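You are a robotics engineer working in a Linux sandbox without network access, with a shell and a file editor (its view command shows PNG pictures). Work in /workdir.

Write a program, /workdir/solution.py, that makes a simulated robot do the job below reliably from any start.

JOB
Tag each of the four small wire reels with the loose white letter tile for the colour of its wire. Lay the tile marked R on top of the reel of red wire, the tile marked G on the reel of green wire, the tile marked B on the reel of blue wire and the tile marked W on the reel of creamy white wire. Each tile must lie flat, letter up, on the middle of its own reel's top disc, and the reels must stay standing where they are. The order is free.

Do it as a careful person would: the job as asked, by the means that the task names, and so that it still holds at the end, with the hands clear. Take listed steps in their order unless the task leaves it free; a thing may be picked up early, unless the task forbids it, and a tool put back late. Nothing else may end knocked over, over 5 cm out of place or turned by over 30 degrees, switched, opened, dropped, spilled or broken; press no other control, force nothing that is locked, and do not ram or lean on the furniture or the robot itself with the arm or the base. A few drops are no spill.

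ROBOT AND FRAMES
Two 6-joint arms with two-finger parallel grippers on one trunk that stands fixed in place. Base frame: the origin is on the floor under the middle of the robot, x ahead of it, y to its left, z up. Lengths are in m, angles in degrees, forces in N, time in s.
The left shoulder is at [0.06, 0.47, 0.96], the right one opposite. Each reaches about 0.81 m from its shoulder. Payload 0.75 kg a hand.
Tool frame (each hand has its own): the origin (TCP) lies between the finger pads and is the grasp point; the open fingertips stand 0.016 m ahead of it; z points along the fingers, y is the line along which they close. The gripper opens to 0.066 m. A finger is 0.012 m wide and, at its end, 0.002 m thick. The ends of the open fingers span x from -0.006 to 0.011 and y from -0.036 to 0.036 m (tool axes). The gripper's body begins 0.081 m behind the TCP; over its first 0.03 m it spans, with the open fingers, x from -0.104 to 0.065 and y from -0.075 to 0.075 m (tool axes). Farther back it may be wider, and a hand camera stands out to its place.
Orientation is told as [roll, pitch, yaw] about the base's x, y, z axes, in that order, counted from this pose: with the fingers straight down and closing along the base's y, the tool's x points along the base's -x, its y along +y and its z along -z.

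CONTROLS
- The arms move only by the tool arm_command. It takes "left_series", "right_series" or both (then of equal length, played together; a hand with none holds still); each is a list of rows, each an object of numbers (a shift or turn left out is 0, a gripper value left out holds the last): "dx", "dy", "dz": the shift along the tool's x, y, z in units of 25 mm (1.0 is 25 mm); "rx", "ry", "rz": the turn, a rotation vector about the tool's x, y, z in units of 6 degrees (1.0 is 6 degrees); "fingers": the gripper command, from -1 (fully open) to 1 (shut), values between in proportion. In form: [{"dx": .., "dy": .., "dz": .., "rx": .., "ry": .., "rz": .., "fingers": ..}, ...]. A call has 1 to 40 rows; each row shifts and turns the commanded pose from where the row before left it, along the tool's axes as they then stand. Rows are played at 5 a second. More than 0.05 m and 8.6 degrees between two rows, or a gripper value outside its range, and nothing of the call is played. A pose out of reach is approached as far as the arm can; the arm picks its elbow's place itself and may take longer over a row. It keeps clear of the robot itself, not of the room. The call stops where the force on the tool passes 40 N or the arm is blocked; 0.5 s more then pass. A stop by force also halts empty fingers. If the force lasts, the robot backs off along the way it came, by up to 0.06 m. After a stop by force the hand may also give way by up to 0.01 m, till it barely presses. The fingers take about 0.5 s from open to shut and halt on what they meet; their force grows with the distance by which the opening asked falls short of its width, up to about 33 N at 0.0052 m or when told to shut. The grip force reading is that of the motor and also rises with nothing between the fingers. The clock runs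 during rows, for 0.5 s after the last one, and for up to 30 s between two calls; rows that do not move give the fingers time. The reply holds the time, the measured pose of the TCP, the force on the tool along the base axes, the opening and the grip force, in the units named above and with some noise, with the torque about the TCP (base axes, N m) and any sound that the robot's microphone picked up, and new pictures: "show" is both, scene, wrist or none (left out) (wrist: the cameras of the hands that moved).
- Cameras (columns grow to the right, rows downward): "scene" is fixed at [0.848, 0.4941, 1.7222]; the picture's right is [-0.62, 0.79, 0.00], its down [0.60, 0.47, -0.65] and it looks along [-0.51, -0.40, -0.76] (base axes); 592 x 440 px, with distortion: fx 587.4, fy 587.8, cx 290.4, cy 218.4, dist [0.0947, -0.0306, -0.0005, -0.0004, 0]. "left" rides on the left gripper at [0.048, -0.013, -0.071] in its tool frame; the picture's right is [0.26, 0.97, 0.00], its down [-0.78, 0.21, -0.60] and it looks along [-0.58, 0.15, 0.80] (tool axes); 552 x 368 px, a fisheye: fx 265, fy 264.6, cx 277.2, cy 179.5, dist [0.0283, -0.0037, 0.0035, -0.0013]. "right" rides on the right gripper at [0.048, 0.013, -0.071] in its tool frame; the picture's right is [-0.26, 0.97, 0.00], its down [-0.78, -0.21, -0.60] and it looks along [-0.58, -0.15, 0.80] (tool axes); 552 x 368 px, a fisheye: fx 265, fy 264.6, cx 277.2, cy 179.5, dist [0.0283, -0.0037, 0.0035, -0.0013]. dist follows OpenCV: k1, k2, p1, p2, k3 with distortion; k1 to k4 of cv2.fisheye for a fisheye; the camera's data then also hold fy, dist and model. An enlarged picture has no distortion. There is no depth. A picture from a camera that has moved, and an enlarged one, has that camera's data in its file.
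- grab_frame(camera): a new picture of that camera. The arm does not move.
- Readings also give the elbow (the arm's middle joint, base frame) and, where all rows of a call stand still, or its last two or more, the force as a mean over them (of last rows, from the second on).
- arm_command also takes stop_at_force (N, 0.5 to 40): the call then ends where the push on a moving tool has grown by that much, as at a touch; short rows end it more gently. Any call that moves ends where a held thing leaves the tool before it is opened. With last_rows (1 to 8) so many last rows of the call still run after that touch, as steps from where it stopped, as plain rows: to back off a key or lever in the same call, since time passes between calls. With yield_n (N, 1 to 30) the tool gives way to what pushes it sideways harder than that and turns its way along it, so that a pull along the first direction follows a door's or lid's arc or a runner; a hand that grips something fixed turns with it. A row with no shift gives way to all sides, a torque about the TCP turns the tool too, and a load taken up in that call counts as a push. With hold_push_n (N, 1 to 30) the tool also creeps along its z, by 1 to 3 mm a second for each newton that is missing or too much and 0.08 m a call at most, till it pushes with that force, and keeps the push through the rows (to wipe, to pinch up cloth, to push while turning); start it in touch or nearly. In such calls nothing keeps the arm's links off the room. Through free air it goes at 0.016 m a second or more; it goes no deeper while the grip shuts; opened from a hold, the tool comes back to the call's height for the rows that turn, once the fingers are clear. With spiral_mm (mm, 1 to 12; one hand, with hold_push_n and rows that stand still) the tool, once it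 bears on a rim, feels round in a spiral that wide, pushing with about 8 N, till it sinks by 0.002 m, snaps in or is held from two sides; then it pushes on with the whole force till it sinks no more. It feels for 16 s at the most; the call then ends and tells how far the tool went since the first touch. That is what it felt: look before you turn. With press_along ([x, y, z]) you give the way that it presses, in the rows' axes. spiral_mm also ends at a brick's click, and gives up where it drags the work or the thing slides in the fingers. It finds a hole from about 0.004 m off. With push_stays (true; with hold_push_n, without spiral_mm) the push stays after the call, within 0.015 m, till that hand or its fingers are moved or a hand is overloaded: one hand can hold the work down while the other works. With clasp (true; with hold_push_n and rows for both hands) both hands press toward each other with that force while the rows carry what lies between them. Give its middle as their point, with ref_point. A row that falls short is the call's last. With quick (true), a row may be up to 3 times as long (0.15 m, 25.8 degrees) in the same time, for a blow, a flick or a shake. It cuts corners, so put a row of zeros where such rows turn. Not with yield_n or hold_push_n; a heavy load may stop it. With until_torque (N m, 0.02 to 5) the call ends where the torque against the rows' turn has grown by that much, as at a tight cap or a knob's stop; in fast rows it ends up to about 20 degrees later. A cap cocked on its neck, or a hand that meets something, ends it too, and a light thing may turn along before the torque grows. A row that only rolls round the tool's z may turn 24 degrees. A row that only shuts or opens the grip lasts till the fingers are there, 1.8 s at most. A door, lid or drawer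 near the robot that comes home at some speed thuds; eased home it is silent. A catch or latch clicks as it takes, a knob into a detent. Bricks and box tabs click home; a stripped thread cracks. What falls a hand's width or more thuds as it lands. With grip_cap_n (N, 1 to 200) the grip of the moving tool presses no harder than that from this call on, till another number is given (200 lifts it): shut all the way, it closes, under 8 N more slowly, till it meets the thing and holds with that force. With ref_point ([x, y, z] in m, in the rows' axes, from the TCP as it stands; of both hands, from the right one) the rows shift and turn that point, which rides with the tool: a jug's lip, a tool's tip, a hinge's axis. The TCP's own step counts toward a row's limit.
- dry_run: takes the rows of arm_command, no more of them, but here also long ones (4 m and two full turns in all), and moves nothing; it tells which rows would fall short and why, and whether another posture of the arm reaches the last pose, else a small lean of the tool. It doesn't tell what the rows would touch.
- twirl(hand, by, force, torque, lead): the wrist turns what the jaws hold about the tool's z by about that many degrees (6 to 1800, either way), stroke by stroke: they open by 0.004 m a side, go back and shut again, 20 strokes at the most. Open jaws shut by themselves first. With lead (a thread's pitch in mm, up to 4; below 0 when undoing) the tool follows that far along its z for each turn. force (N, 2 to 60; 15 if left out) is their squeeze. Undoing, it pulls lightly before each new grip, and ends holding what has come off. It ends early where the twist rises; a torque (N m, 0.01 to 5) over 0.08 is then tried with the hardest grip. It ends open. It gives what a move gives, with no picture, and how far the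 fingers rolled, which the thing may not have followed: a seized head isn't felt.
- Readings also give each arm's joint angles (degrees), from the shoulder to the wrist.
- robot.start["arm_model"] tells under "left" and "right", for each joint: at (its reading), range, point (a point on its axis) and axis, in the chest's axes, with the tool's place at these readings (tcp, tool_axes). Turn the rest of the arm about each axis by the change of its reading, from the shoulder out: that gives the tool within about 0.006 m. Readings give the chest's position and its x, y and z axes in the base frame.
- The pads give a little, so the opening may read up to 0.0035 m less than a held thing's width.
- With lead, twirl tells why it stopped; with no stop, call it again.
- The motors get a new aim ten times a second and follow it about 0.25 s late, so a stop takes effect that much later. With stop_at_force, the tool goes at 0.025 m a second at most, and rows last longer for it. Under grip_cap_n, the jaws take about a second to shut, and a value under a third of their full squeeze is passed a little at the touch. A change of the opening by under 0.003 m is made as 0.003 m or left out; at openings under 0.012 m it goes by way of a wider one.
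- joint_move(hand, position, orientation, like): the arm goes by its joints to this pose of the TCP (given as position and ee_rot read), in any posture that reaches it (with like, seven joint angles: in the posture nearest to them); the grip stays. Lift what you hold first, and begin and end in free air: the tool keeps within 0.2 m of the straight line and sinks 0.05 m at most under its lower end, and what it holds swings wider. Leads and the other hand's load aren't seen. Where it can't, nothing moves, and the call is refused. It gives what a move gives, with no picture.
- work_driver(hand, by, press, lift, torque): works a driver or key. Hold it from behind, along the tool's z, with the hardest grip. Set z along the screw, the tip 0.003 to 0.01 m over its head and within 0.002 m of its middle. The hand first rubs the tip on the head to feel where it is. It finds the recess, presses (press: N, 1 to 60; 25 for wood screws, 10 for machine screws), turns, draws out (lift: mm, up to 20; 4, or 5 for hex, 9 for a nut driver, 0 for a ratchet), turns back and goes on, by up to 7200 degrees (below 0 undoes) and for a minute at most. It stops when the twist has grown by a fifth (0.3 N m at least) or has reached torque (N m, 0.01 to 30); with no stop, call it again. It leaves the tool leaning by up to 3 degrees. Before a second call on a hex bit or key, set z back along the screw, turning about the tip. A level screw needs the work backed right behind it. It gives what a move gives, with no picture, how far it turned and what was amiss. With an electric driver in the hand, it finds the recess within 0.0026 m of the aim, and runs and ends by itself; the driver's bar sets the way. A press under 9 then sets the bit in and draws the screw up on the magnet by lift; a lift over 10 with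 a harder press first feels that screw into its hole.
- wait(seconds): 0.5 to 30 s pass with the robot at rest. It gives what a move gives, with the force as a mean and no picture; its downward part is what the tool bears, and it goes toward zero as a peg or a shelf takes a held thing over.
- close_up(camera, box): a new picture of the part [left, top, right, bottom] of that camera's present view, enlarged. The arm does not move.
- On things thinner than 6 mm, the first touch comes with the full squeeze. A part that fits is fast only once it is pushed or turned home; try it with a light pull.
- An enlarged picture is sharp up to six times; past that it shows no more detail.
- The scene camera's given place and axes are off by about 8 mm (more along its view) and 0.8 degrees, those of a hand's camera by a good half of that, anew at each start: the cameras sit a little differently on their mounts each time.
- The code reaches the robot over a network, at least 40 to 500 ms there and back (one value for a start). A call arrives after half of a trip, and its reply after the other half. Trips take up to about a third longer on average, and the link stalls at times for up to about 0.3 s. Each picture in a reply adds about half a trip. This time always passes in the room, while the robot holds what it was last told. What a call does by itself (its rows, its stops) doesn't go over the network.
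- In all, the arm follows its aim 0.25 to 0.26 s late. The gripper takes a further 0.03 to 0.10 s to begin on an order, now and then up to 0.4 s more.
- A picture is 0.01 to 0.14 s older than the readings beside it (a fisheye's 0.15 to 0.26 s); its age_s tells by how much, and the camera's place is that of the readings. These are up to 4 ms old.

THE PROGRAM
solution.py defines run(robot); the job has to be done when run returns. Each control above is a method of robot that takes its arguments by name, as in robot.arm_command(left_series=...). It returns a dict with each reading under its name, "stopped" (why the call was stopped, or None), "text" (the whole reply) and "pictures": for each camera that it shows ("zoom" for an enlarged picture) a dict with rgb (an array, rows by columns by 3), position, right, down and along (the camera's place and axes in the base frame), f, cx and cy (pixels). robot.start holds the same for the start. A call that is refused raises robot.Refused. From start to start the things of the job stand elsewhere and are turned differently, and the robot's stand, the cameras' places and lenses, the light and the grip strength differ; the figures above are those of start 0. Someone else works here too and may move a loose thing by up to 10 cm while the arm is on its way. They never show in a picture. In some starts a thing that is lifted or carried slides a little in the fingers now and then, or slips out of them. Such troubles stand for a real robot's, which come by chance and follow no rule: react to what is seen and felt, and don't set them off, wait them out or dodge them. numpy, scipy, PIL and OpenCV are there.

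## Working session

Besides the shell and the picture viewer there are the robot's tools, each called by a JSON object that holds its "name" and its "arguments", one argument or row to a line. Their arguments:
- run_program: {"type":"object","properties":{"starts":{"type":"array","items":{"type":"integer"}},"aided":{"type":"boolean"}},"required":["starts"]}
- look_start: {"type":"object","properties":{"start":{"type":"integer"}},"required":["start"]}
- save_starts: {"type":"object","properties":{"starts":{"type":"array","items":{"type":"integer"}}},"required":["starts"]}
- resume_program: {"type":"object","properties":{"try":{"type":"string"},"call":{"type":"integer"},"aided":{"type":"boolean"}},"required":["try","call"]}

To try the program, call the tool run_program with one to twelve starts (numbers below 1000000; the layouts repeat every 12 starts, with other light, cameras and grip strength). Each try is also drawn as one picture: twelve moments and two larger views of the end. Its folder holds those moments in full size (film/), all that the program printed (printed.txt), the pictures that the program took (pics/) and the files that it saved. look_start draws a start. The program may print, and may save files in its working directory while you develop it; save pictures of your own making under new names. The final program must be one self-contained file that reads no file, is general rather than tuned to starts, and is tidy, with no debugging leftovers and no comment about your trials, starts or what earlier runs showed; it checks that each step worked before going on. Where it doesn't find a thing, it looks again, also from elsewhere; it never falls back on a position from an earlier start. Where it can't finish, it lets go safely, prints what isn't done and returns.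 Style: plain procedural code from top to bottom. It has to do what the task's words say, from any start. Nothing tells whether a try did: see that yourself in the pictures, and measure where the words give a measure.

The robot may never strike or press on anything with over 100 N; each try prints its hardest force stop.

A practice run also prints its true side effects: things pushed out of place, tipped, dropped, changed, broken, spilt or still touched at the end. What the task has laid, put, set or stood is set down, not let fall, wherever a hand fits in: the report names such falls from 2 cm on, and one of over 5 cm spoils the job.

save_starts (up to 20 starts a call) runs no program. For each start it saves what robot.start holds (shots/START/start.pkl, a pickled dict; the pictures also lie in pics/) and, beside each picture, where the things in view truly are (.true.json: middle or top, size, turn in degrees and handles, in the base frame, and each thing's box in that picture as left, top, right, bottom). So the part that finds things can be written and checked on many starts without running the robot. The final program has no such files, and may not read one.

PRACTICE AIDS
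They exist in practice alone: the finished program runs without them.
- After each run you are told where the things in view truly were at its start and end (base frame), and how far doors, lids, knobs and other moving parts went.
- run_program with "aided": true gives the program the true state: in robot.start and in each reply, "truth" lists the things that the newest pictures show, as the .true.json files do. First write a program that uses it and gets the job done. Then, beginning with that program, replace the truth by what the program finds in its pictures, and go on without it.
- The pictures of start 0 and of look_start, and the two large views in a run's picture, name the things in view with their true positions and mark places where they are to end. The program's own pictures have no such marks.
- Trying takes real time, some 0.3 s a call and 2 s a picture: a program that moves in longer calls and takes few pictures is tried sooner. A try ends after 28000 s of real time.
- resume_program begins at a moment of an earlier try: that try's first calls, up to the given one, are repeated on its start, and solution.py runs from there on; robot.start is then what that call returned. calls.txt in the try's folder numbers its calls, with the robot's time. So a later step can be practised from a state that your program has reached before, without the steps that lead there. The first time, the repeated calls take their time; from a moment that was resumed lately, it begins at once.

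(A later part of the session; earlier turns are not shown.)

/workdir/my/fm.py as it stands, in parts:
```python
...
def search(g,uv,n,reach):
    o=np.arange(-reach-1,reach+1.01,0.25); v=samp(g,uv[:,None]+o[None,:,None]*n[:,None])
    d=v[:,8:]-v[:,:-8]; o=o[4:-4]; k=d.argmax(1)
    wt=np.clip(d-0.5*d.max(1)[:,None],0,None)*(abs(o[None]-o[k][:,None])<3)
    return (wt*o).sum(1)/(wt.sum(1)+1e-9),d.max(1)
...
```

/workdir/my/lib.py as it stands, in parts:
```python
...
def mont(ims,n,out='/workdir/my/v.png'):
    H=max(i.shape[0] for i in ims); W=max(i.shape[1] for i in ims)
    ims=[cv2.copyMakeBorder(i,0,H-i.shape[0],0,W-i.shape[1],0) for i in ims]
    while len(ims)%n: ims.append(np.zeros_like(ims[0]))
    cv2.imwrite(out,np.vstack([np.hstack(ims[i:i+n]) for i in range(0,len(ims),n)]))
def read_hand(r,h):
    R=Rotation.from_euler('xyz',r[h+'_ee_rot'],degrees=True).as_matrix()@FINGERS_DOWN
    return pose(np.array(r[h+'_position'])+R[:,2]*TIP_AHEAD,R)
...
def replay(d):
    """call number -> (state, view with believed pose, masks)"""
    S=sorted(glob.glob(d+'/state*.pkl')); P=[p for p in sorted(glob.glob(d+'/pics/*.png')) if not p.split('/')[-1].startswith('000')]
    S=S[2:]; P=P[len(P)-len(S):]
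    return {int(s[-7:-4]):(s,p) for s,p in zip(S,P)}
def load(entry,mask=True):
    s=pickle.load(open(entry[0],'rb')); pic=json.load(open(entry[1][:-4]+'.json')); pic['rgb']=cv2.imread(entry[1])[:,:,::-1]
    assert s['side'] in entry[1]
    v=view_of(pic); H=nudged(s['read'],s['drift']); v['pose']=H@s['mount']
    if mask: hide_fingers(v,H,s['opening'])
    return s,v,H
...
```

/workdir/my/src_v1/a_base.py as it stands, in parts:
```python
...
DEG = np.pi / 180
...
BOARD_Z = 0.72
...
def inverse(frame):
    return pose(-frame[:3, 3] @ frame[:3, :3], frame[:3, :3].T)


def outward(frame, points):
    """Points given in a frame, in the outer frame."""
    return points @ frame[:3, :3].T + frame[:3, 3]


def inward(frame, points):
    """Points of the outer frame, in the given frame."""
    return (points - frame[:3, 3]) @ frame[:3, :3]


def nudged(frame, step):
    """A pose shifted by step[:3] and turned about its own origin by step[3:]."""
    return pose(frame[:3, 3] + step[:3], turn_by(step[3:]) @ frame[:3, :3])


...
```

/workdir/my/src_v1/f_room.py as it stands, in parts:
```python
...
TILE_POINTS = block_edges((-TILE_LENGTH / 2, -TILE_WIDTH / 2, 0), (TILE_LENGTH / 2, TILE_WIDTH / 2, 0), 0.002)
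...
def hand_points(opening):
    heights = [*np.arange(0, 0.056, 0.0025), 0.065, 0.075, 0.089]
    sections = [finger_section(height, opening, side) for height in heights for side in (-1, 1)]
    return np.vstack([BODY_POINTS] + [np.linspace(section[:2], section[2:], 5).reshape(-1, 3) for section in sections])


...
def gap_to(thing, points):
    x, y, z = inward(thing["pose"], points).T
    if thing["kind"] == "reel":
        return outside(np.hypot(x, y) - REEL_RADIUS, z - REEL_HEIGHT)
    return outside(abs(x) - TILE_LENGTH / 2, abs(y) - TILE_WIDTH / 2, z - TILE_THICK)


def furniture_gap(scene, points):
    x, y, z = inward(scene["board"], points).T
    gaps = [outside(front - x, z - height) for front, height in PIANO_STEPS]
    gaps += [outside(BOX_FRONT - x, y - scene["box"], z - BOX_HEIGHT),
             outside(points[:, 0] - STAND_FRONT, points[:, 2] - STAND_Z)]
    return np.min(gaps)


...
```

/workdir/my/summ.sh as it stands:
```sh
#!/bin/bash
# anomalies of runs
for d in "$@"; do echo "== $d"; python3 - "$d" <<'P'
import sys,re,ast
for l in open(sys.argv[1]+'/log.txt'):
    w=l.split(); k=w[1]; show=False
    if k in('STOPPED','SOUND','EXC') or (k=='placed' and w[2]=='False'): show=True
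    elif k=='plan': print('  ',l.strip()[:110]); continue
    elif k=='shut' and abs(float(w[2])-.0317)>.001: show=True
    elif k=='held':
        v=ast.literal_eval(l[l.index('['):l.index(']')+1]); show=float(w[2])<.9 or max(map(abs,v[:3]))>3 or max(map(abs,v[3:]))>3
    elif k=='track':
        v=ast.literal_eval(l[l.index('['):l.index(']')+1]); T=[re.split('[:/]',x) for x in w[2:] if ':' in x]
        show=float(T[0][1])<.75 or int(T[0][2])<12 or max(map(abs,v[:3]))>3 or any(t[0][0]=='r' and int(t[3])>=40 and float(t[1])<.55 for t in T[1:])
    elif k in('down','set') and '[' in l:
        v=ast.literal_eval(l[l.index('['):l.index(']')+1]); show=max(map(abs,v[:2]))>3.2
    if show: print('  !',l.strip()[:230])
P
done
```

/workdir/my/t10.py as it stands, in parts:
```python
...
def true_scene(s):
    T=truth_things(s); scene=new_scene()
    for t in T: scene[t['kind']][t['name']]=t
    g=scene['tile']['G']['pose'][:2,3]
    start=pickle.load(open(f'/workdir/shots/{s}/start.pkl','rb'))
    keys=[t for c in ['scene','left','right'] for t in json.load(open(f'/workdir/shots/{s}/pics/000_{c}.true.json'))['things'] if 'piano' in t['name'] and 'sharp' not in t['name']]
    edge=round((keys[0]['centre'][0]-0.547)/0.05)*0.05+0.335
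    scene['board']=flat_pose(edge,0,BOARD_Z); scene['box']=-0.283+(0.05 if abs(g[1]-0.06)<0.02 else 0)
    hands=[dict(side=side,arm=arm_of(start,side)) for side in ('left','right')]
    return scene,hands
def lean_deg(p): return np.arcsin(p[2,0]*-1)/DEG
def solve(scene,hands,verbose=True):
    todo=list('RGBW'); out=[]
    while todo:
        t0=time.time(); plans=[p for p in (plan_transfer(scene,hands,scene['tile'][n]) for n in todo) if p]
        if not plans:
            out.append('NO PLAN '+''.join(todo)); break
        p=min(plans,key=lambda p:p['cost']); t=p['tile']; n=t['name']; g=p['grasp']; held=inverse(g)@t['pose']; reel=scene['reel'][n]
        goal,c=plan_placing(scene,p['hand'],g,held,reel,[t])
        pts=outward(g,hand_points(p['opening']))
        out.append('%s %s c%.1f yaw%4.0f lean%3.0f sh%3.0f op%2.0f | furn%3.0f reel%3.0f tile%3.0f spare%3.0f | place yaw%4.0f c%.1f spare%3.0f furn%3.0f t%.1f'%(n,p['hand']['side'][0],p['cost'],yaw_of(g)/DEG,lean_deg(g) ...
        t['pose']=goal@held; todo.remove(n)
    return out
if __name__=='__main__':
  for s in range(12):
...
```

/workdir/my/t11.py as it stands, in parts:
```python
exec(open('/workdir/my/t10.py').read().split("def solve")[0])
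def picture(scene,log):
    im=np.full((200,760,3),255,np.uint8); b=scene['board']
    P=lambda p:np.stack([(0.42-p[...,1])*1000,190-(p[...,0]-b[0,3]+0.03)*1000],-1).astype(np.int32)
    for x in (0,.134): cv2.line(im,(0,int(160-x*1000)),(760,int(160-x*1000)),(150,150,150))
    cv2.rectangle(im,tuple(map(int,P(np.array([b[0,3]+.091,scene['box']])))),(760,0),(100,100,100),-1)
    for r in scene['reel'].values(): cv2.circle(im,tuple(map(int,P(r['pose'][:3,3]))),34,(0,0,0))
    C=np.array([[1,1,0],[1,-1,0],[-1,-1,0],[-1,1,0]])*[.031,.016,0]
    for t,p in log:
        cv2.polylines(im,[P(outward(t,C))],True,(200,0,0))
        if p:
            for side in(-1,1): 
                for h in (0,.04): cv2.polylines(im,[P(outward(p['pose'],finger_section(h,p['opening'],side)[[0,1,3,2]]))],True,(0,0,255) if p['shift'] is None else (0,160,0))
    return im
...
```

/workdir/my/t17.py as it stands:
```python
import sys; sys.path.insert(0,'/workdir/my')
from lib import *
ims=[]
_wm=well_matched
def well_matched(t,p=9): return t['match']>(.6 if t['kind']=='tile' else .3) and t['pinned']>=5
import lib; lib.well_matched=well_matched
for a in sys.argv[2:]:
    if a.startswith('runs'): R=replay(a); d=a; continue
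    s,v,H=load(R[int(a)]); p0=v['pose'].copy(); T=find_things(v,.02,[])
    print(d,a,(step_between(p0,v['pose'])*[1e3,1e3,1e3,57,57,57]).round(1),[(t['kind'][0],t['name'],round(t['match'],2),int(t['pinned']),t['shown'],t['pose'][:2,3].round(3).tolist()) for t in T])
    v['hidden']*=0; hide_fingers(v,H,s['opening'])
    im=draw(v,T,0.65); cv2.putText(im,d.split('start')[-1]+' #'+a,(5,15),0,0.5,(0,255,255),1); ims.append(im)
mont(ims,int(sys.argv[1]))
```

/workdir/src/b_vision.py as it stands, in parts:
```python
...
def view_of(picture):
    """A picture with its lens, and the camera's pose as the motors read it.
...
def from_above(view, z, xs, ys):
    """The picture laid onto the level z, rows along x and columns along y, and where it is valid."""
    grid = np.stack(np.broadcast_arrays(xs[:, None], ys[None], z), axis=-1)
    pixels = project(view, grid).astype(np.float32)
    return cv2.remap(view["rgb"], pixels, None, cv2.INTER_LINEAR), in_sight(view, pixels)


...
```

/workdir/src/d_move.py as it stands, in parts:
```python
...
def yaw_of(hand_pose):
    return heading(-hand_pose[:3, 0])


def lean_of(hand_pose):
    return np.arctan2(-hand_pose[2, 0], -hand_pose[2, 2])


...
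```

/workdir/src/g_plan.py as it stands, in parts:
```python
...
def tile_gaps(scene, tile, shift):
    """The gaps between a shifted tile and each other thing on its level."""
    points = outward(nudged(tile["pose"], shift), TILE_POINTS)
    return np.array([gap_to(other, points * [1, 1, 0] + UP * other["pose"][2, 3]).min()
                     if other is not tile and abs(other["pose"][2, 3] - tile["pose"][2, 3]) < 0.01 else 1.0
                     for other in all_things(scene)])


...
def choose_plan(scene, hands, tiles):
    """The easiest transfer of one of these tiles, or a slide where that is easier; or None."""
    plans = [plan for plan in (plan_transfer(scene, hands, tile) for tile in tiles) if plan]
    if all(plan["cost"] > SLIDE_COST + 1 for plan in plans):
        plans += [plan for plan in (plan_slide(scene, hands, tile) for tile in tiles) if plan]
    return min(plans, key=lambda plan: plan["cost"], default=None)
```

View /workdir/my/v.png

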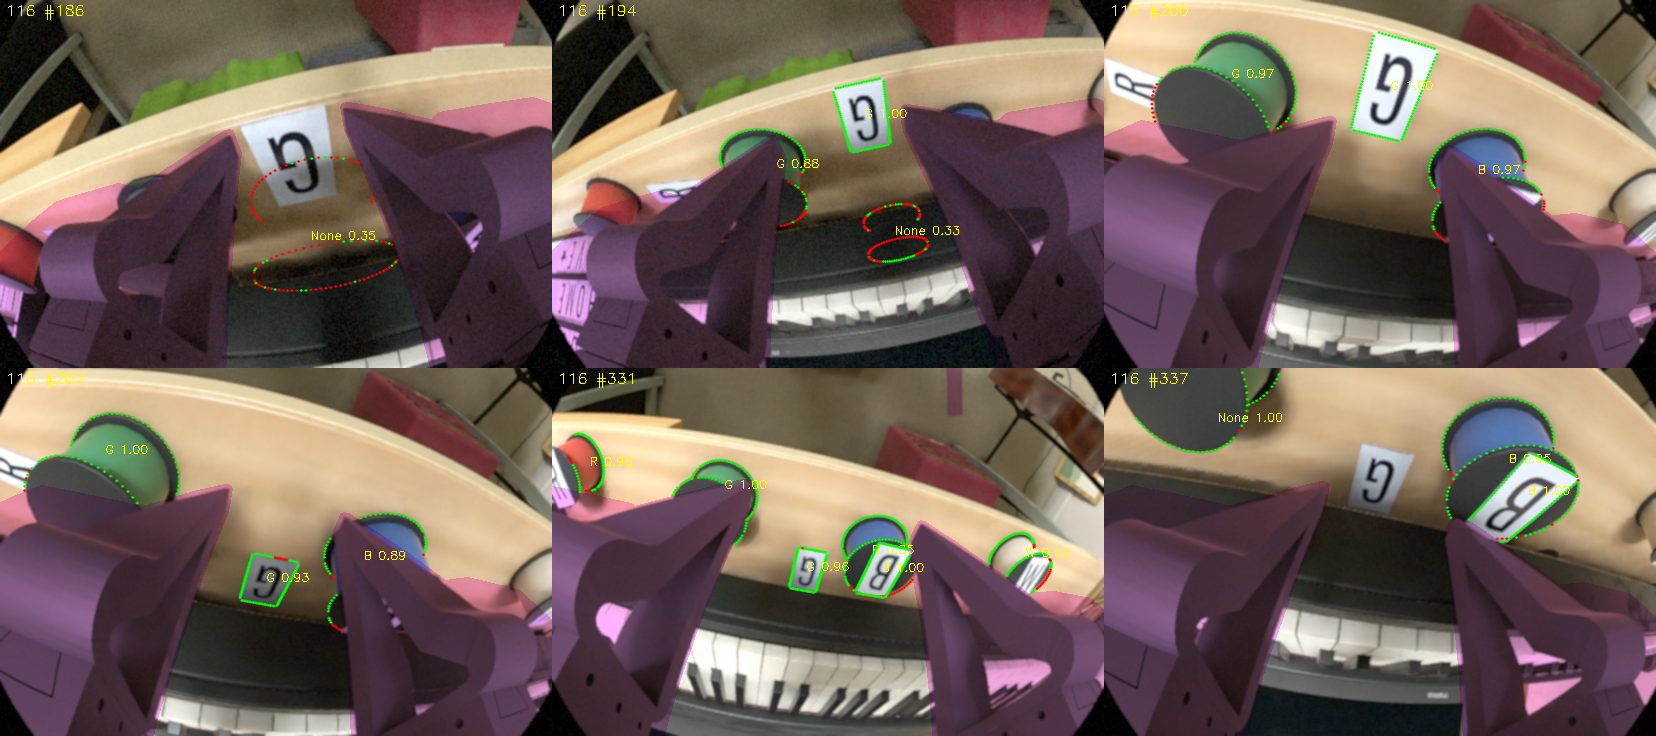

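```bash
cd /workdir; sed -n '/^#125/,/^#135/p' runs/014_start115/log.txt | cut -c1-220; python3 my/t17.py 3 runs/014_start115 125 127 129 2>&1 | cut -c1-400 | tail; my/summ.sh runs/014_start1{08,09,10,11,12,13,14,17,18,19}
```

```text
#125 look left rB:0.86/44 rW:0.89/42 tB^:1.00/36 tW^:1.00/35 [3.1, 1.5, -2.7, -1.2, 1.2, 1.8] [-0.5, 0.3, -0.2, 1.7, -0.2, 0.3]
#125 MAP tG(0.327,0.010,-1) tR(0.342,-0.229,1^) tB(0.366,0.119,-1^) tW(0.366,0.302,-6^) rW(0.364,0.302) rG(0.327,-0.042) rB(0.364,0.119) rR(0.342,-0.229) edge 0.288 box -0.288
#127 look left rB:0.99/29 rW:0.76/44 rNone:0.69/14 [-0.6, -5.7, 4.8, -1.2, 1.6, 0.7] [0.1, -0.2, -0.9, 1.7, 0.6, 0.2]
#127 plan G left 8.253 None
#129 look left rG:0.98/36 rR:0.96/13 rB:0.80/17 tG:1.00/35 [-2.4, 0.3, 3.4, -1.2, 1.9, 0.7] [-0.1, -0.6, 0.2, 1.8, 0.2, 0.1]
#129 MAP tG(0.327,0.010,-1) tR(0.342,-0.229,1^) tB(0.366,0.119,-1^) tW(0.366,0.302,-6^) rW(0.364,0.302) rG(0.327,-0.042) rB(0.364,0.119) rR(0.342,-0.229) edge 0.288 box -0.288
#131 look left rB:0.96/31 tB^:1.00/18 rW:0.78/44 rNone:0.66/14 [-0.3, -5.8, 4.9, -1.3, 1.6, 0.6] [0.1, -0.3, -0.7, 1.7, 0.5, 0.2]
#131 plan G left 8.285 None
#133 look left rG:0.97/36 rR:0.96/14 rB:0.80/17 tG:1.00/35 [-2.7, -0.2, 3.3, -1.2, 1.8, 0.7] [-0.0, -0.7, 0.2, 1.8, 0.2, 0.2]
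#133 MAP tG(0.327,0.010,-1) tR(0.342,-0.229,1^) tB(0.366,0.119,-1^) tW(0.366,0.302,-6^) rW(0.364,0.302) rG(0.327,-0.042) rB(0.364,0.119) rR(0.342,-0.229) edge 0.288 box -0.288
#135 look left rB:0.97/30 tB^:1.00/18 rW:0.77/44 rNone:0.68/14 [-0.5, -5.6, 4.8, -1.4, 1.6, 0.7] [0.1, -0.4, -0.5, 1.7, 0.4, 0.2]
runs/014_start115 125 [ 0.   0.   0.7 -0.2  1.  -0. ] [('r', 'B', 0.86, 44, 119, [0.363, 0.119]), ('r', 'W', 0.89, 42, 114, [0.362, 0.302]), ('t', 'B', 1.0, 36, 96, [0.365, 0.12]), ('t', 'W', 1.0, 35, 96, [0.364, 0.303])]
runs/014_start115 127 [ 0.  -0.   8.   0.1 -0.   0. ] [('r', 'B', 0.99, 29, 75, [0.365, 0.125]), ('r', None, 0.3, 6, 116, [0.203, -0.027])]
runs/014_start115 129 [ 0.   0.  -1.2 -0.1  0.2  0. ] [('r', 'G', 0.98, 36, 88, [0.329, -0.047]), ('r', 'R', 0.98, 14, 45, [0.342, -0.236]), ('r', 'B', 0.8, 17, 65, [0.365, 0.113]), ('t', 'G', 1.0, 35, 90, [0.328, 0.005])]
== runs/014_start108
   #22 plan B left 2.361 (2.361 0.4603 18 0.044 None)
  ! #41 STOPPED stopped in row 1 (left hand): the held thing left the tool; the commanded pose is now the measured one | clock: 97.3 left_position: [0.3614, 0.0687, 0.7772] left_ee_rot: [1.3, -16.3, 0.6] left_force: [0.1, 0.0, 0.0] le
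  ! #41 placed False 0
   #49 plan B left 0.05887 (0.05869 9.946 6 0.044 None)
   #87 plan R right 3.84 (4.13 -0.06411 18 0.044 None)
   #122 plan W left 6.52 (6.427 -0 16 0 [-17.0, 17.0, 0.0, 0.0, 0.0, 0.0])
   #148 plan W left 2.455 (2.916 42.73 6 0.04 None)
  ! #167 placed False 0.0312
   #182 plan W left 6.054 (6.053 -0 8 0 [0.0, 12.0, 0.0, 0.0, 0.0, 0.0])
   #208 plan W left 0.74 (1.504 43.01 6 0.044 None)
   #244 plan G right 6.945 (6.899 0.01953 24 0.04 None)
  ! #267 held 1 0 0 [-0.7, -0.0, -2.2, -0.2, 5.6, -0.2] 5.514
== runs/014_start109
   #22 plan G left 0.3487 (0.3484 -0.3354 6 0.044 None)
   #56 plan W left 1.087 (1.083 -50.47 6 0.044 None)
  ! #72 STOPPED stopped in row 2 (left hand): the held thing left the tool; the commanded pose is now the measured one | clock: 150.8 left_position: [0.3197, 0.2383, 0.7614] left_ee_rot: [-0.5, -5.7, -48.9] left_force: [-0.1, 0.3, 1.2
  ! #72 placed False 0.0136
   #82 plan R right 2.287 (2.285 -0.08292 6 0.044 None)
   #118 plan W left 2.557 (2.561 -50.22 6 0.044 None)
  ! #144 track rW:0.97/31/69 [0.9, -3.3, 0.5, 0.0, -0.4, -0.3]
   #155 plan B left 11.49 (11.42 -0 8 0 [19.1, -46.2, 0.0, 0.0, 0.0, 0.0])
   #183 plan B left 4.725 (4.771 -77.31 6 0.044 None)
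  ! #201 STOPPED stopped in row 1 (left hand): the held thing left the tool; the commanded pose is now the measured one | clock: 380.8 left_position: [0.3192, 0.1069, 0.7641] left_ee_rot: [-0.2, -6.4, -76.0] left_force: [-3.4, 2.8, -1
  ! #201 placed False 0
   #210 plan B left 3.57 (3.544 -77.56 12 0.044 None)
  ! #235 track rB:0.99/30/70 [-2.5, -4.7, 2.0, -0.1, -0.9, -0.3]
== runs/014_start110
   #22 plan B left 2.361 (2.361 -0.728 18 0.044 None)
  ! #47 held 1 0 0 [-0.6, -0.0, -1.5, -0.1, 5.8, 0.1] 5.716
   #61 plan G right 4.727 (4.047 -0.9587 18 0.044 None)
   #93 plan R right 5.056 (5.149 -0.1636 24 0.044 None)
   #129 plan W left 6.435 (6.433 -0 16 0 [-24.0, 0.0, 0.0, 0.0, 0.0, 0.0])
   #157 plan W left 1.385 (1.383 -51.63 12 0.044 None)
== runs/014_start111
   #22 plan R right 3.499 (3.607 -9.672 18 0.04 None)
   #57 plan B left 6.099 (6.206 -0 8 0 [9.2, -22.2, 0.0, 0.0, 0.0, 0.0])
   #84 plan B left 0.4446 (0.4446 -0.7429 12 0.044 None)
  ! #100 STOPPED stopped in row 2 (left hand): the held thing left the tool; the commanded pose is now the measured one | clock: 191.8 left_position: [0.3848, 0.0365, 0.762] left_ee_rot: [1.9, -13.5, -3.6] left_force: [1.4, -2.5, 0.8]
  ! #100 placed False 0.0119
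   #110 plan B left 2.146 (2.153 0.7976 12 0.04 None)
   #144 plan W left 6.283 (6.291 -0 16 0 [-25.5, 25.5, 0.0, 0.0, 0.0, 0.0])
   #171 plan W left 0.6047 (0.7218 39.26 6 0.044 None)
   #206 plan G right 9.4 (9.319 -0 8 0 [8.5, 8.5, 0.0, 0.0, 0.0, 0.0])
   #231 plan G right 4.783 (4.701 -89.55 -0 0.044 None)
  ! #248 STOPPED stopped in row 1 (right hand): the held thing left the tool; the commanded pose is now the measured one | clock: 431.0 left_position: [0.2546, 0.4095, 0.9807] left_ee_rot: [1.9, -1.1, -1.7] left_force: [0.5, 0.6, -0.1
  ! #248 placed False 0
   #258 plan G left 6.047 (6.075 -89.19 18 0.044 None)
  ! #282 track rG:0.96/32/71 [-4.1, -2.6, -3.3, -0.6, 0.1, -0.5]
== runs/014_start112
   #22 plan W left 5.099 (4.782 -23.64 12 0.04 None)
   #57 plan R right 5.14 (5.076 -0 8 0 [-8.5, -8.5, 0.0, 0.0, 0.0, 0.0])
   #82 plan R right 1.444 (1.476 0.5328 12 0.04 None)
  ! #93 track tR:1.00/35/96 rG:1.00/4/21 rR:0.53/3/47 [0.1, -0.1, 0.1, 0.1, 0.1, -0.0]
  ! #95 track tR:1.00/35/96 rG:1.00/3/18 rR:0.54/3/46 [-0.4, 0.1, 0.2, 0.0, -0.0, 0.0]
   #116 plan B left 9.233 (9.212 -0 16 0 [46.2, -19.1, 0.0, 0.0, 0.0, 0.0])
   #144 plan B left 2.316 (2.299 0.2039 12 0.04 None)
   #178 plan G left 5.954 (6.36 -0 8 0 [0.0, 24.0, 0.0, 0.0, 0.0, 0.0])
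   #205 plan G right 2.606 (2.534 -1.368 6 0.044 None)
== runs/014_start113
   #22 plan B left 0.278 (0.278 -0.8163 6 0.044 None)
   #57 plan R right 0.4446 (0.4445 -0.5473 12 0.044 None)
   #92 plan W left 0.6614 (0.6614 -29.24 6 0.044 None)
  ! #111 held 1 0 0 [3.5, -2.1, 1.4, -0.0, -0.0, -0.1] 0.2631
  ! #117 track rW:0.96/31/70 [1.6, -3.2, -0.0, -0.3, 0.0, -0.4]
   #129 plan G left 0.8824 (0.8837 -0.5817 12 0.044 None)
== runs/014_start114
   #22 plan B left 0.4048 (0.3672 0.1227 6 0.044 None)
   #55 plan W left 0.4732 (0.4741 9.716 12 0.044 None)
   #91 plan R right 1.432 (1.419 0.09578 12 0.04 None)
   #125 plan G left 6.878 (6.896 -60 8 0 [0.0, 36.0, 0.0, 0.0, 0.0, 0.0])
   #151 plan G left 6.201 (6.201 -0 8 0 [0.0, 36.0, 0.0, 0.0, 0.0, 0.0])
   #177 plan G left 5.379 (5.379 -30 8 0 [0.0, 24.0, 0.0, 0.0, 0.0, 0.0])
   #202 plan G left 4.988 (4.944 0.008533 6 0.04 None)
== runs/014_start117
   #22 plan W left 0.7706 (0.7395 -33.44 12 0.044 None)
  ! #35 track tW:1.00/35/96 rW:0.95/11/37 rB:0.53/3/47 [-0.1, -0.4, -0.0, 0.2, -0.3, -0.0]
   #57 plan G left 3.597 (3.601 0.4855 12 0.044 None)
  ! #80 track rG:0.92/26/66 tB:1.00/18/72 tR:1.00/18/74 [-1.7, 3.1, -0.8, -0.2, 0.2, 0.4]
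   #90 plan B left 3.221 (3.193 0.3615 18 0.04 None)
   #125 plan R right 4.718 (4.743 -17.03 24 0.044 None)
== runs/014_start118
   #22 plan B left 2.361 (2.361 0.4945 18 0.044 None)
   #58 plan G right 3.611 (3.611 0.291 18 0.044 None)
   #92 plan W left 6.787 (6.782 -0 16 0 [-33.3, -13.8, 0.0, 0.0, 0.0, 0.0])
   #119 plan W left 1.143 (1.145 -23.25 12 0.044 None)
   #156 plan R right 8.07 (8.007 0.5366 30 0.044 None)
  ! #182 track rR:0.92/33/75 [0.9, 5.0, -0.4, -0.2, -0.3, 0.6]
== runs/014_start119
   #22 plan G right 0.3753 (0.3863 -1.036 6 0.044 None)
   #57 plan B left 2.361 (2.361 -0.228 18 0.044 None)
   #92 plan R right 6.029 (7.237 -0 16 0 [-4.6, -11.1, 0.0, 0.0, 0.0, 0.0])
  ! #96 track tR:1.00/35/96 tG:1.00/31/86 rG:0.87/39/105 [-0.0, -3.5, -0.6, 0.5, -0.2, 0.1]
  ! #98 down 0.035 [0.2, -3.4, 34.0, 0.0, 0.3, 0.2] [-9.3, -11.8, 5.2]
   #117 plan R right 3.189 (3.074 -13.65 12 0.04 None)
  ! #124 down 0.02 [2.2, 3.3, 22.7, 0.5, -0.6, 0.1] [-5.1, -7.2, 5.1]
   #154 plan W left 7.046 (7.05 -0 16 0 [-24.0, 0.0, 0.0, 0.0, 0.0, 0.0])
   #180 plan W left 1.854 (1.871 -78.13 6 0.044 None)
```

View /workdir/my/v.png

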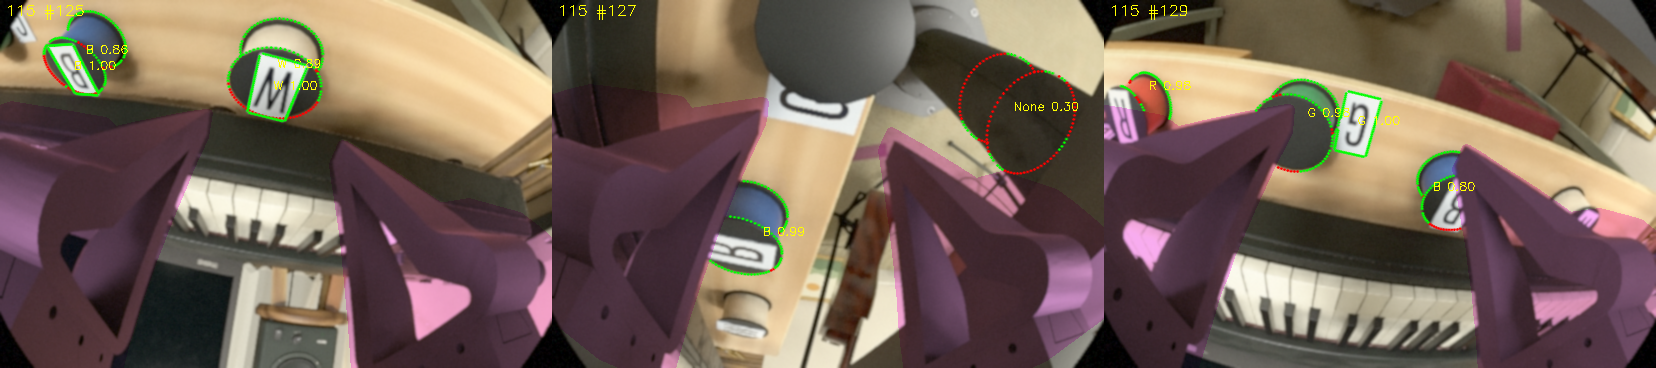

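```bash
cd /workdir; cat > my/t18.py <<'E'
import sys,re,ast,glob,numpy as np
rows=[]
for d in sorted(glob.glob(sys.argv[1])):
    L=open(d+'/log.txt').read().splitlines(); plan=None; last=None; mp=None
    for i,l in enumerate(L):
        w=l.split()
        if w[1]=='MAP': mp=l
        if w[1]=='plan': plan=l
        if w[1]=='down' and w[2].startswith('-'): last=(w[2],ast.literal_eval(l[l.index('['):l.index(']')+1]),ast.literal_eval(l[l.rindex('['):]))
        if w[1]=='slid':
            n=plan.split()[2]; nxt=next(x for x in L[i:] if ' MAP ' in x)
            g=lambda m:np.array(list(map(float,re.search('t'+n+r'\??\(([^)]*)\)',m).group(1).split(',')[:2])))
            sh=ast.literal_eval(plan[plan.index('['):plan.index(']')+1])[:2]
            print(d[5:],w[0],' '.join(plan.split()[2:4]),plan.split()[6:8],sh,'moved',((g(nxt)-g(mp))*1e3).round(),'down',last[0],last[1][2],last[2][2],'slid z',l[l.index('['):].split(',')[2],l[l.rindex('['):])
        if w[1]=='shut' and L[i-1].split()[1]!='shut': rows.append((last[1][2],float(w[2]),d[5:],w[0],last[0]))
z=np.array([r[0] for r in rows]); print(len(z),np.percentile(z,[0,5,25,50,75,95,100]))
print([r for r in rows if abs(r[1]-.0315)>.001])
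E
python3 my/t18.py 'runs/01[34]_*'
```

```text
013_start100 #68 R right ['-0', '8'] [-8.5, -8.5] moved [-5. -6.] down -0.0025 -0.5 8.6 slid z  -0.5 [10.1, 13.3, -6.6]
013_start100 #125 G left ['-0', '8'] [-4.6, 11.1] moved [-4.  3.] down -0.0025 -0.4 7.0 slid z  -0.1 [7.8, -16.3, -7.1]
013_start100 #148 G left ['30', '8'] [4.6, 11.1] moved [5. 8.] down -0.0025 0.0 6.4 slid z  0.1 [8.0, -16.4, -5.5]
013_start100 #206 B left ['-0', '8'] [-0.0, -24.0] moved [  2. -25.] down -0.0025 -0.2 9.1 slid z  -0.3 [-5.7, 14.0, 7.5]
013_start102 #159 G left ['30', '-0'] [0.0, 36.0] moved [ 0. 25.] down -0.0025 -0.1 9.4 slid z  -0.2 [9.1, -12.6, -3.7]
013_start103 #105 G left ['-90', '16'] [0.0, 36.0] moved [ 0. 28.] down -0.0025 0.3 8.2 slid z  0.5 [7.4, -15.7, -6.7]
013_start104 #104 G left ['-60', '8'] [0.0, 36.0] moved [ 3. 30.] down -0.0025 0.0 9.6 slid z  -0.1 [10.7, -16.6, -5.3]
013_start104 #162 R right ['-0', '16'] [-33.3, 13.8] moved [-27.  12.] down -0.0025 0.2 8.9 slid z  0.3 [9.6, 10.4, -4.5]
013_start105 #154 R right ['-0', '16'] [-13.8, 33.3] moved [-12.  35.] down -0.0025 -0.0 9.0 slid z  0.1 [-13.2, -16.4, 9.3]
013_start106 #103 W left ['-0', '16'] [-33.3, -13.8] moved [-26. -14.] down -0.0025 -0.4 11.0 slid z  -0.2 [13.3, -7.9, -4.8]
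013_start107 #109 W left ['-0', '16'] [-24.0, 0.0] moved [-20.  -2.] down -0.0025 0.1 9.9 slid z  0.5 [10.1, -9.6, -4.7]
013_start107 #166 R right ['-0', '16'] [-0.0, -24.0] moved [  0. -19.] down -0.0025 -0.3 6.9 slid z  0.0 [11.2, 12.5, -4.8]
013_start96 #102 W left ['-0', '16'] [-17.0, 17.0] moved [-14.  16.] down -0.0025 0.2 8.7 slid z  0.2 [8.3, -9.7, -5.9]
013_start97 #143 B left ['-0', '8'] [19.1, -46.2] moved [ 19. -49.] down -0.0025 -0.9 9.4 slid z  -1.1 [-9.2, 15.3, 11.8]
013_start98 #135 W left ['-0', '16'] [-24.0, 0.0] moved [-17.  -1.] down -0.0025 0.3 9.6 slid z  0.7 [11.7, -10.6, -6.2]
013_start99 #69 B left ['-0', '8'] [9.2, -22.2] moved [  7. -16.] down -0.0025 -0.7 6.3 slid z  -0.5 [-11.4, 19.0, 6.5]
013_start99 #126 W left ['-0', '16'] [-25.5, 25.5] moved [-18.  20.] down -0.0025 -0.2 11.5 slid z  0.1 [10.2, -11.9, -5.6]
013_start99 #206 G right ['-0', '8'] [8.5, 8.5] moved [10.  8.] down -0.0025 -0.1 7.1 slid z  0.0 [-12.3, -18.3, 8.2]
014_start108 #138 W left ['-0', '16'] [-17.0, 17.0] moved [-17.  11.] down -0.0025 0.1 9.3 slid z  0.3 [9.8, -9.2, -4.4]
014_start108 #198 W left ['-0', '8'] [0.0, 12.0] moved [-1. 11.] down -0.0025 -0.2 9.4 slid z  -0.1 [9.6, -10.8, -3.3]
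014_start109 #173 B left ['-0', '8'] [19.1, -46.2] moved [ 20. -49.] down -0.0025 -1.1 12.9 slid z  -1.3 [-8.4, 14.5, 12.3]
014_start110 #147 W left ['-0', '16'] [-24.0, 0.0] moved [-16.  -5.] down -0.0015 0.5 9.7 slid z  0.9 [12.6, -10.3, -4.8]
014_start111 #74 B left ['-0', '8'] [9.2, -22.2] moved [ 12. -26.] down -0.0025 -0.7 8.3 slid z  -1.0 [-11.8, 18.5, 7.3]
014_start111 #161 W left ['-0', '16'] [-25.5, 25.5] moved [-23.  21.] down -0.0025 0.3 9.0 slid z  0.3 [10.7, -11.0, -5.9]
014_start111 #221 G right ['-0', '8'] [8.5, 8.5] moved [6. 6.] down -0.0025 -0.1 5.9 slid z  -0.2 [-12.4, -18.0, 7.3]
014_start112 #72 R right ['-0', '8'] [-8.5, -8.5] moved [-3. -6.] down -0.0025 -0.2 7.5 slid z  -0.2 [10.1, 14.1, -6.7]
014_start112 #134 B left ['-0', '16'] [46.2, -19.1] moved [ 44. -21.] down -0.0025 0.0 7.6 slid z  -0.2 [-8.9, 12.4, 8.8]
014_start112 #194 G left ['-0', '8'] [0.0, 24.0] moved [ 0. 18.] down -0.0025 0.1 6.8 slid z  0.2 [6.4, -14.9, -4.6]
014_start114 #142 G left ['-60', '8'] [0.0, 36.0] moved [2. 8.] down -0.0025 -0.6 6.0 slid z  -1.4 [9.5, -11.8, -8.7]
014_start114 #168 G left ['-0', '8'] [0.0, 36.0] moved [0. 7.] down -0.0025 -1.3 6.1 slid z  -1.4 [7.7, -12.3, -7.5]
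014_start114 #193 G left ['-30', '8'] [0.0, 24.0] moved [1. 8.] down -0.0025 -0.9 7.2 slid z  -1.2 [7.6, -11.5, -8.8]
014_start116 #109 G left ['-60', '8'] [0.0, 36.0] moved [0. 0.] down -0.0025 -0.2 6.2 slid z  -1.2 [11.2, -17.2, -8.3]
014_start116 #135 G left ['-30', '16'] [0.0, 36.0] moved [2. 7.] down -0.0025 -0.6 9.4 slid z  -1.0 [9.4, -16.5, -8.2]
014_start116 #162 G left ['30', '8'] [-9.2, 22.2] moved [-5. 14.] down -0.0025 0.1 7.2 slid z  0.4 [11.1, -19.5, -6.3]
014_start116 #282 R right ['-0', '16'] [-36.0, 0.0] moved [-26.   1.] down -0.0025 -0.1 6.4 slid z  0.1 [9.6, 10.5, -4.0]
014_start118 #109 W left ['-0', '16'] [-33.3, -13.8] moved [-28. -14.] down -0.0025 -0.2 6.5 slid z  -0.2 [10.1, -7.2, -7.4]
014_start119 #107 R right ['-0', '16'] [-4.6, -11.1] moved [-4. -3.] down -0.0025 -0.8 8.5 slid z  -0.5 [10.9, 12.9, -6.2]
014_start119 #170 W left ['-0', '16'] [-24.0, 0.0] moved [-22.  -2.] down -0.0025 -0.3 10.1 slid z  -0.1 [11.0, -9.5, -6.7]
107 [-1.5  -1.17 -0.7  -0.5  -0.3   0.1   0.5 ]
[(-0.6, 0.0403, '013_start99', '#181', '-0.0025'), (-0.5, 0.0, '014_start116', '#187', '-0.0025')]
```

```bash
cd /workdir; cat > my/t19.py <<'E'
import sys; sys.path.insert(0,'/workdir/my')
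from lib import *
import re
for d in sys.argv[1:]:
    R=replay(d); edge=float(re.findall(r'edge ([\d.]+)',open(d+'/log.txt').read())[0]); rows=[]
    for c in list(R)[::2]:
        s,v,H=load(R[c]); eye=v['pose'][:3,3]
        if s['held'] is not None: continue
        xs=np.arange(edge+.09,edge+.2,.0005); ys=np.arange(eye[1]-.08,eye[1]+.08,.002); ys=ys[ys>-.2]
        if len(ys)<5: continue
        im,ok=from_above(v,BOARD_Z,xs,ys); b=im[:,:,0]; b=np.log(b+10); g=b[:-6]-b[6:]; found=[]
        for j in range(len(ys)):
            i=g[:,j].argmax()
            if ok[:,j].all() and g[i,j]>.35 and im[i+6:,j,0].max()<70 and im[:i,j,0].min()>40: found.append(xs[i+3])
        if len(found)>8: rows.append((eye[0]-edge,eye[2]-BOARD_Z,np.median(found)-edge))
    rows=np.array(rows); t=(rows[:,2]-rows[:,0])/rows[:,1]
    A=np.c_[np.ones(len(t)),t]; w=np.ones(len(t))
    for _ in range(10):
        p=np.linalg.lstsq(A*w[:,None],rows[:,2]*w,rcond=None)[0]; r=rows[:,2]-A@p; w=1/(1+(r/.002)**2)
    print(d,len(t),'front %.4f height %.4f'%tuple(p),'res',np.median(abs(r)).round(4),t.min().round(2),t.max().round(2))
    o=np.argsort(t); print(np.c_[t,rows[:,2]][o][::max(1,len(t)//10)].T)
E
python3 my/t19.py runs/014_start116 runs/014_start115 runs/014_start111 runs/014_start112
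```

```text
runs/014_start116 44 front 0.1401 height 0.0203 res 0.001 0.57 2.9
[[0.565  0.6191 0.6269 0.8198 0.8512 0.8657 0.8713 0.8775 0.8841 0.9493 1.3999]
 [0.1525 0.153  0.1525 0.157  0.154  0.1565 0.1565 0.157  0.159  0.1595 0.1705]]
runs/014_start115 30 front 0.1527 height 0.0108 res 0.0005 1.0 1.46
[[0.9961 0.9972 1.0019 1.0031 1.0043 1.0058 1.0095 1.0148 1.0164 1.088 ]
 [0.163  0.1625 0.1635 0.1635 0.1625 0.1635 0.1635 0.1635 0.1655 0.165 ]]
runs/014_start111 6 front 0.1387 height 0.0248 res 0.0003 0.54 1.5
[[0.5424 0.9147 1.2293 1.2986 1.4079 1.5042]
 [0.152  0.156  0.1705 0.171  0.1735 0.1755]]
runs/014_start112 10 front 0.1356 height 0.0251 res 0.0013 0.75 1.56
[[0.7544 1.0001 1.0194 1.0348 1.2078 1.2252 1.4173 1.4194 1.4668 1.5637]
 [0.154  0.1055 0.162  0.167  0.166  0.1645 0.1735 0.1715 0.163  0.174 ]]
```

```bash
cd /workdir; cat > my/t20.py <<'E'
exec(open('/workdir/my/t11.py').read().split("def solve")[0].replace("exec(open('/workdir/my/t10.py').read().split(\"","") if False else open('/workdir/my/t10.py').read().split("def solve")[0])
src=open('/workdir/my/t11.py').read(); exec(src[src.index('def picture'):src.index('def solve(scene')])
def case(seed):
    rng=np.random.default_rng(seed); s=seed%12; scene,hands=true_scene(s)
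    start=pickle.load(open(f'/workdir/shots/{s}/start.pkl','rb'))
    for h in hands:
        h['mount']=inverse(read_hand(start,h['side']))@view_of(start['pictures'][h['side']])['pose']
    n=rng.choice(list('RGBW')); t=scene['tile'][n]
    for m in 'RGBW':
        if m!=n and rng.random()<.5: del scene['tile'][m]
    for _ in range(1000):
        a=rng.uniform(0,2*np.pi); sh=rng.uniform(.03,.1)*np.array([np.cos(a),np.sin(a),0,0,0,0]); sh[5]=rng.choice([0,rng.uniform(-1.5,1.5)])
        P=nudged(t['pose'],sh); x=inward(scene['board'],P[:3,3])[0]; pts=inward(scene['board'],outward(P,TILE_POINTS))
        if .012<x<.136 and tile_gaps(scene,t,sh).min()>0 and not np.any((pts[:,0]>.093)&(pts[:,1]<scene['box'])): break
    t['pose']=P
    return scene,hands,n
def solve1(scene,hands,n):
    out=[];log=[]
    for _ in range(6):
        p=choose_plan(scene,hands,[scene['tile'][m] for m in scene['tile'] if m==n] )
        if not p and len(scene['tile'])>1:
            for m in list(scene['tile']):
                if m!=n: del scene['tile'][m]
            continue
        t=scene['tile'][n]
        if not p: log.append((t['pose'],None)); return False,out,log
        log.append((t['pose'],p)); g=p['pose']; pts=outward(g,hand_points(p['opening']))
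        out.append('%s c%.1f y%.0f l%.0f furn%.0f reel%.0f %s'%(p['hand']['side'][0],p['cost'],yaw_of(g)/DEG,lean_of(g)/DEG,1e3*furniture_gap(scene,pts),1e3*min(gap_to(r,pts).min() for r in scene['reel'].values()),'' if p['shift'] is None else (p['shift'][:2]*1e3).round()))
        if p['shift'] is None: return True,out,log
        t['pose']=nudged(t['pose'],p['shift']*.85)
    return False,out,log
if __name__=='__main__':
    seeds=range(int(sys.argv[2]),int(sys.argv[3])) if sys.argv[2]!='-' else list(map(int,sys.argv[3:]))
    ims=[]; bad=[]; t0=time.time(); steps=[]
    for seed in seeds:
        scene,hands,n=case(seed); t1=time.time(); ok,out,log=solve1(scene,hands,n); steps.append(len(out))
        if not ok or len(out)>2 or any(float(o.split()[1][1:])>14 for o in out) or sys.argv[2]=='-':
            print(seed,n,'OK' if ok else 'FAIL',inward(scene['board'],log[0][0][:3,3])[:2].round(3),'t%.0f'%(time.time()-t1),' | '.join(out),flush=True)
        if not ok or sys.argv[2]=='-':
            ims.append(picture(scene,log)); cv2.putText(ims[-1],str(seed),(5,20),0,0.7,(0,0,0),2)
        if not ok: bad.append(seed)
    print('bad',bad,np.bincount(steps),time.time()-t0)
    if ims: mont(ims[:14],2,sys.argv[1])
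E
export OMP_NUM_THREADS=1 OPENBLAS_NUM_THREADS=1; (timeout 550 python3 my/t20.py my/v1.png 0 120 > my/o1.txt 2>&1 &  timeout 550 python3 my/t20.py my/v2.png 120 240 > my/o2.txt 2>&1; wait); cat my/o1.txt my/o2.txt | cut -c1-200
```

```text
6 G FAIL [0.114 0.055] t2 
11 R OK [ 0.111 -0.182] t23 r c17.6 y-0 l16 furn19 reel18 [-65.  27.] | r c11.8 y-0 l16 furn33 reel29 [-25.  25.] | r c6.7 y71 l18 furn29 reel14 
15 W FAIL [0.1   0.143] t4 
21 G OK [0.115 0.066] t10 l c20.3 y-0 l24 furn20 reel12 [-65.  27.] | l c11.6 y-0 l16 furn31 reel28 [-22.   9.] | l c6.5 y81 l18 furn19 reel12 
26 W FAIL [0.094 0.254] t2 
28 B OK [0.09  0.081] t3 l c23.8 y30 l24 furn19 reel17 [-17. -17.] | l c10.7 y-0 l8 furn15 reel12 [-35. -35.] | l c3.6 y65 l12 furn14 reel6 
31 B OK [0.119 0.057] t2 l c17.2 y-0 l24 furn15 reel7 [-65. -27.] | l c7.1 y-0 l16 furn28 reel20 [-24.   0.] | l c2.0 y-50 l-0 furn16 reel7 
36 G FAIL [ 0.108 -0.053] t1 
37 R OK [ 0.019 -0.014] t3 r c20.9 y-0 l-0 furn18 reel9 [ -0. -70.] | r c8.5 y-0 l8 furn17 reel16 [12.  0.] | r c4.1 y83 l-0 furn24 reel8 
42 R FAIL [ 0.127 -0.015] t2 
47 R OK [ 0.134 -0.13 ] t5 r c29.4 y-0 l24 furn8 reel14 [-65. -27.] | r c10.4 y-0 l16 furn25 reel33 [-36.   0.] | r c4.6 y-64 l24 furn24 reel10 
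48 R OK [ 0.121 -0.171] t3 r c23.7 y-0 l16 furn18 reel3 [-14.  33.] | r c12.5 y-0 l16 furn21 reel9 [-8.  8.] | r c8.1 y-13 l12 furn14 reel5 
51 G OK [ 0.019 -0.068] t4 r c16.9 y92 l18 furn37 reel9 
56 G OK [ 0.111 -0.   ] t3 l c22.2 y-0 l16 furn14 reel3 [ 0. 36.] | l c9.2 y1 l12 furn8 reel5 
60 R OK [ 0.102 -0.123] t2 r c15.6 y-0 l16 furn19 reel18 [-22.  -9.] | r c10.6 y-31 l12 furn6 reel3 
68 G OK [ 0.118 -0.002] t4 l c23.3 y-0 l16 furn7 reel4 [ 0. 36.] | l c8.8 y1 l12 furn8 reel4 
72 W OK [0.102 0.2  ] t2 l c10.7 y-0 l16 furn19 reel22 [-50.   0.] | l c6.3 y-0 l16 furn31 reel23 [-22.  -9.] | l c1.2 y-58 l6 furn20 reel11 
74 R FAIL [ 0.116 -0.137] t3 
83 B OK [0.02  0.105] t1 l c16.4 y-48 l18 furn28 reel8 
84 B OK [0.013 0.102] t1 l c17.4 y83 l18 furn48 reel11 
91 B FAIL [0.135 0.051] t2 
92 G OK [0.127 0.031] t2 l c27.7 y-0 l24 furn11 reel14 [-70.   0.] | l c8.2 y-0 l16 furn28 reel15 [-36.   0.] | l c2.4 y-79 l12 furn20 reel13 
94 R FAIL [ 0.12  -0.146] t3 
102 G FAIL [0.129 0.015] t2 
108 R OK [ 0.088 -0.12 ] t4 r c15.2 y-0 l16 furn23 reel15 [ -0. -12.] | r c8.8 y-0 l16 furn23 reel15 [-50.   0.] | r c6.2 y-27 l6 furn21 reel6 
110 B OK [0.022 0.143] t2 l c16.9 y-30 l8 furn37 reel10 [ 0. 12.] | l c12.8 y-103 l18 furn19 reel7 
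112 R FAIL [ 0.11  -0.126] t3 
bad [6, 15, 26, 36, 42, 74, 91, 94, 102, 112] [10 46 54 10] 206.67185187339783
125 G FAIL [0.108 0.11 ] t1 
131 G FAIL [0.126 0.059] t2 
132 W FAIL [0.098 0.175] t2 
140 B OK [0.13  0.054] t3 l c19.4 y-0 l24 furn16 reel10 [-36.   0.] | l c13.3 y31 l24 furn8 reel3 
157 R OK [ 0.113 -0.092] t2 r c15.4 y-0 l16 furn19 reel8 [-11.   5.] | r c11.0 y19 l12 furn6 reel4 
159 W OK [0.119 0.197] t2 l c12.9 y-0 l16 furn19 reel22 [-65.  27.] | l c6.2 y-0 l16 furn29 reel29 [-24.   0.] | l c1.6 y-53 l6 furn16 reel10 
160 R OK [ 0.108 -0.116] t2 r c19.7 y-0 l16 furn16 reel12 [-70.   0.] | r c6.3 y-0 l8 furn23 reel15 [ -0. -12.] | r c2.4 y-6 l12 furn20 reel7 
163 G OK [0.097 0.044] t3 l c9.4 y-0 l16 furn20 reel19 [-50.   0.] | l c7.1 y-0 l8 furn18 reel14 [-11.   5.] | r c2.3 y67 l12 furn17 reel9 
166 W OK [0.134 0.266] t2 l c18.8 y-0 l24 furn10 reel6 [-65. -27.] | l c6.8 y-0 l16 furn25 reel12 [-36.   0.] | l c1.4 y53 l12 furn21 reel14 
167 W OK [0.102 0.284] t2 l c14.9 y30 l24 furn11 reel5 [-49. -49.] | l c3.3 y55 l18 furn18 reel16 
168 G FAIL [0.134 0.008] t2 
174 G OK [0.091 0.105] t3 l c9.9 y-0 l16 furn20 reel13 [-50.   0.] | l c6.8 y-0 l8 furn18 reel24 [-12.   0.] | l c2.3 y82 l6 furn18 reel23 
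179 W OK [0.128 0.22 ] t2 l c26.9 y-0 l24 furn10 reel16 [-70.   0.] | l c7.4 y-0 l16 furn27 reel38 [-36.   0.] | l c2.1 y-78 l6 furn18 reel23 
183 W FAIL [0.117 0.138] t2 
184 G OK [0.081 0.016] t3 l c17.7 y-0 l16 furn29 reel9 [ 5. 11.] | l c13.0 y-0 l16 furn19 reel14 [-50.   0.] | r c7.6 y-0 l6 furn15 reel8 
192 W FAIL [0.128 0.167] t3 
199 G OK [0.09  0.034] t1 l c9.1 y-0 l16 furn23 reel16 [-36.   0.] | l c6.9 y-0 l8 furn19 reel24 [-12.   0.] | l c2.4 y-34 l6 furn20 reel8 
202 R OK [ 0.056 -0.164] t27 r c21.6 y-0 l16 furn33 reel14 [-25.  25.] | r c18.6 y-0 l8 furn28 reel26 [-5. 11.] | r c14.1 y71 l30 furn38 reel7 
206 B FAIL [0.128 0.038] t2 
211 R OK [ 0.13  -0.133] t22 r c25.1 y-0 l24 furn11 reel10 [-70.   0.] | r c12.7 y-0 l16 furn27 reel24 [-33. -14.] | r c6.5 y110 l-6 furn20 reel16 
217 B OK [0.014 0.117] t12 l c15.2 y-90 l-0 furn19 reel27 [12.  0.] | l c9.5 y-0 l8 furn18 reel38 [11. -5.] | l c4.1 y-78 l-0 furn19 reel9 
218 B OK [0.112 0.067] t2 l c21.9 y-0 l8 furn10 reel4 [ -0. -36.] | l c4.6 y-0 l18 furn21 reel7 
219 R FAIL [ 0.131 -0.119] t3 
222 G OK [0.111 0.061] t3 l c19.0 y-0 l16 furn13 reel5 [ 0. 24.] | l c8.7 y1 l12 furn7 reel3 
225 W OK [0.098 0.25 ] t2 l c8.5 y-0 l16 furn19 reel22 [-50.   0.] | l c5.5 y-0 l8 furn21 reel20 [-11.  -5.] | l c0.8 y-35 l12 furn27 reel9 
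bad [125, 131, 132, 168, 183, 192, 206, 219] [ 8 43 57 12] 224.87824988365173
```

```bash
cd /workdir; python3 -c "
import cv2,numpy as np
a=cv2.imread('my/v1.png');b=cv2.imread('my/v2.png');cv2.imwrite('my/v.png',np.vstack([a,b]))"
```

```text
(no output)
```

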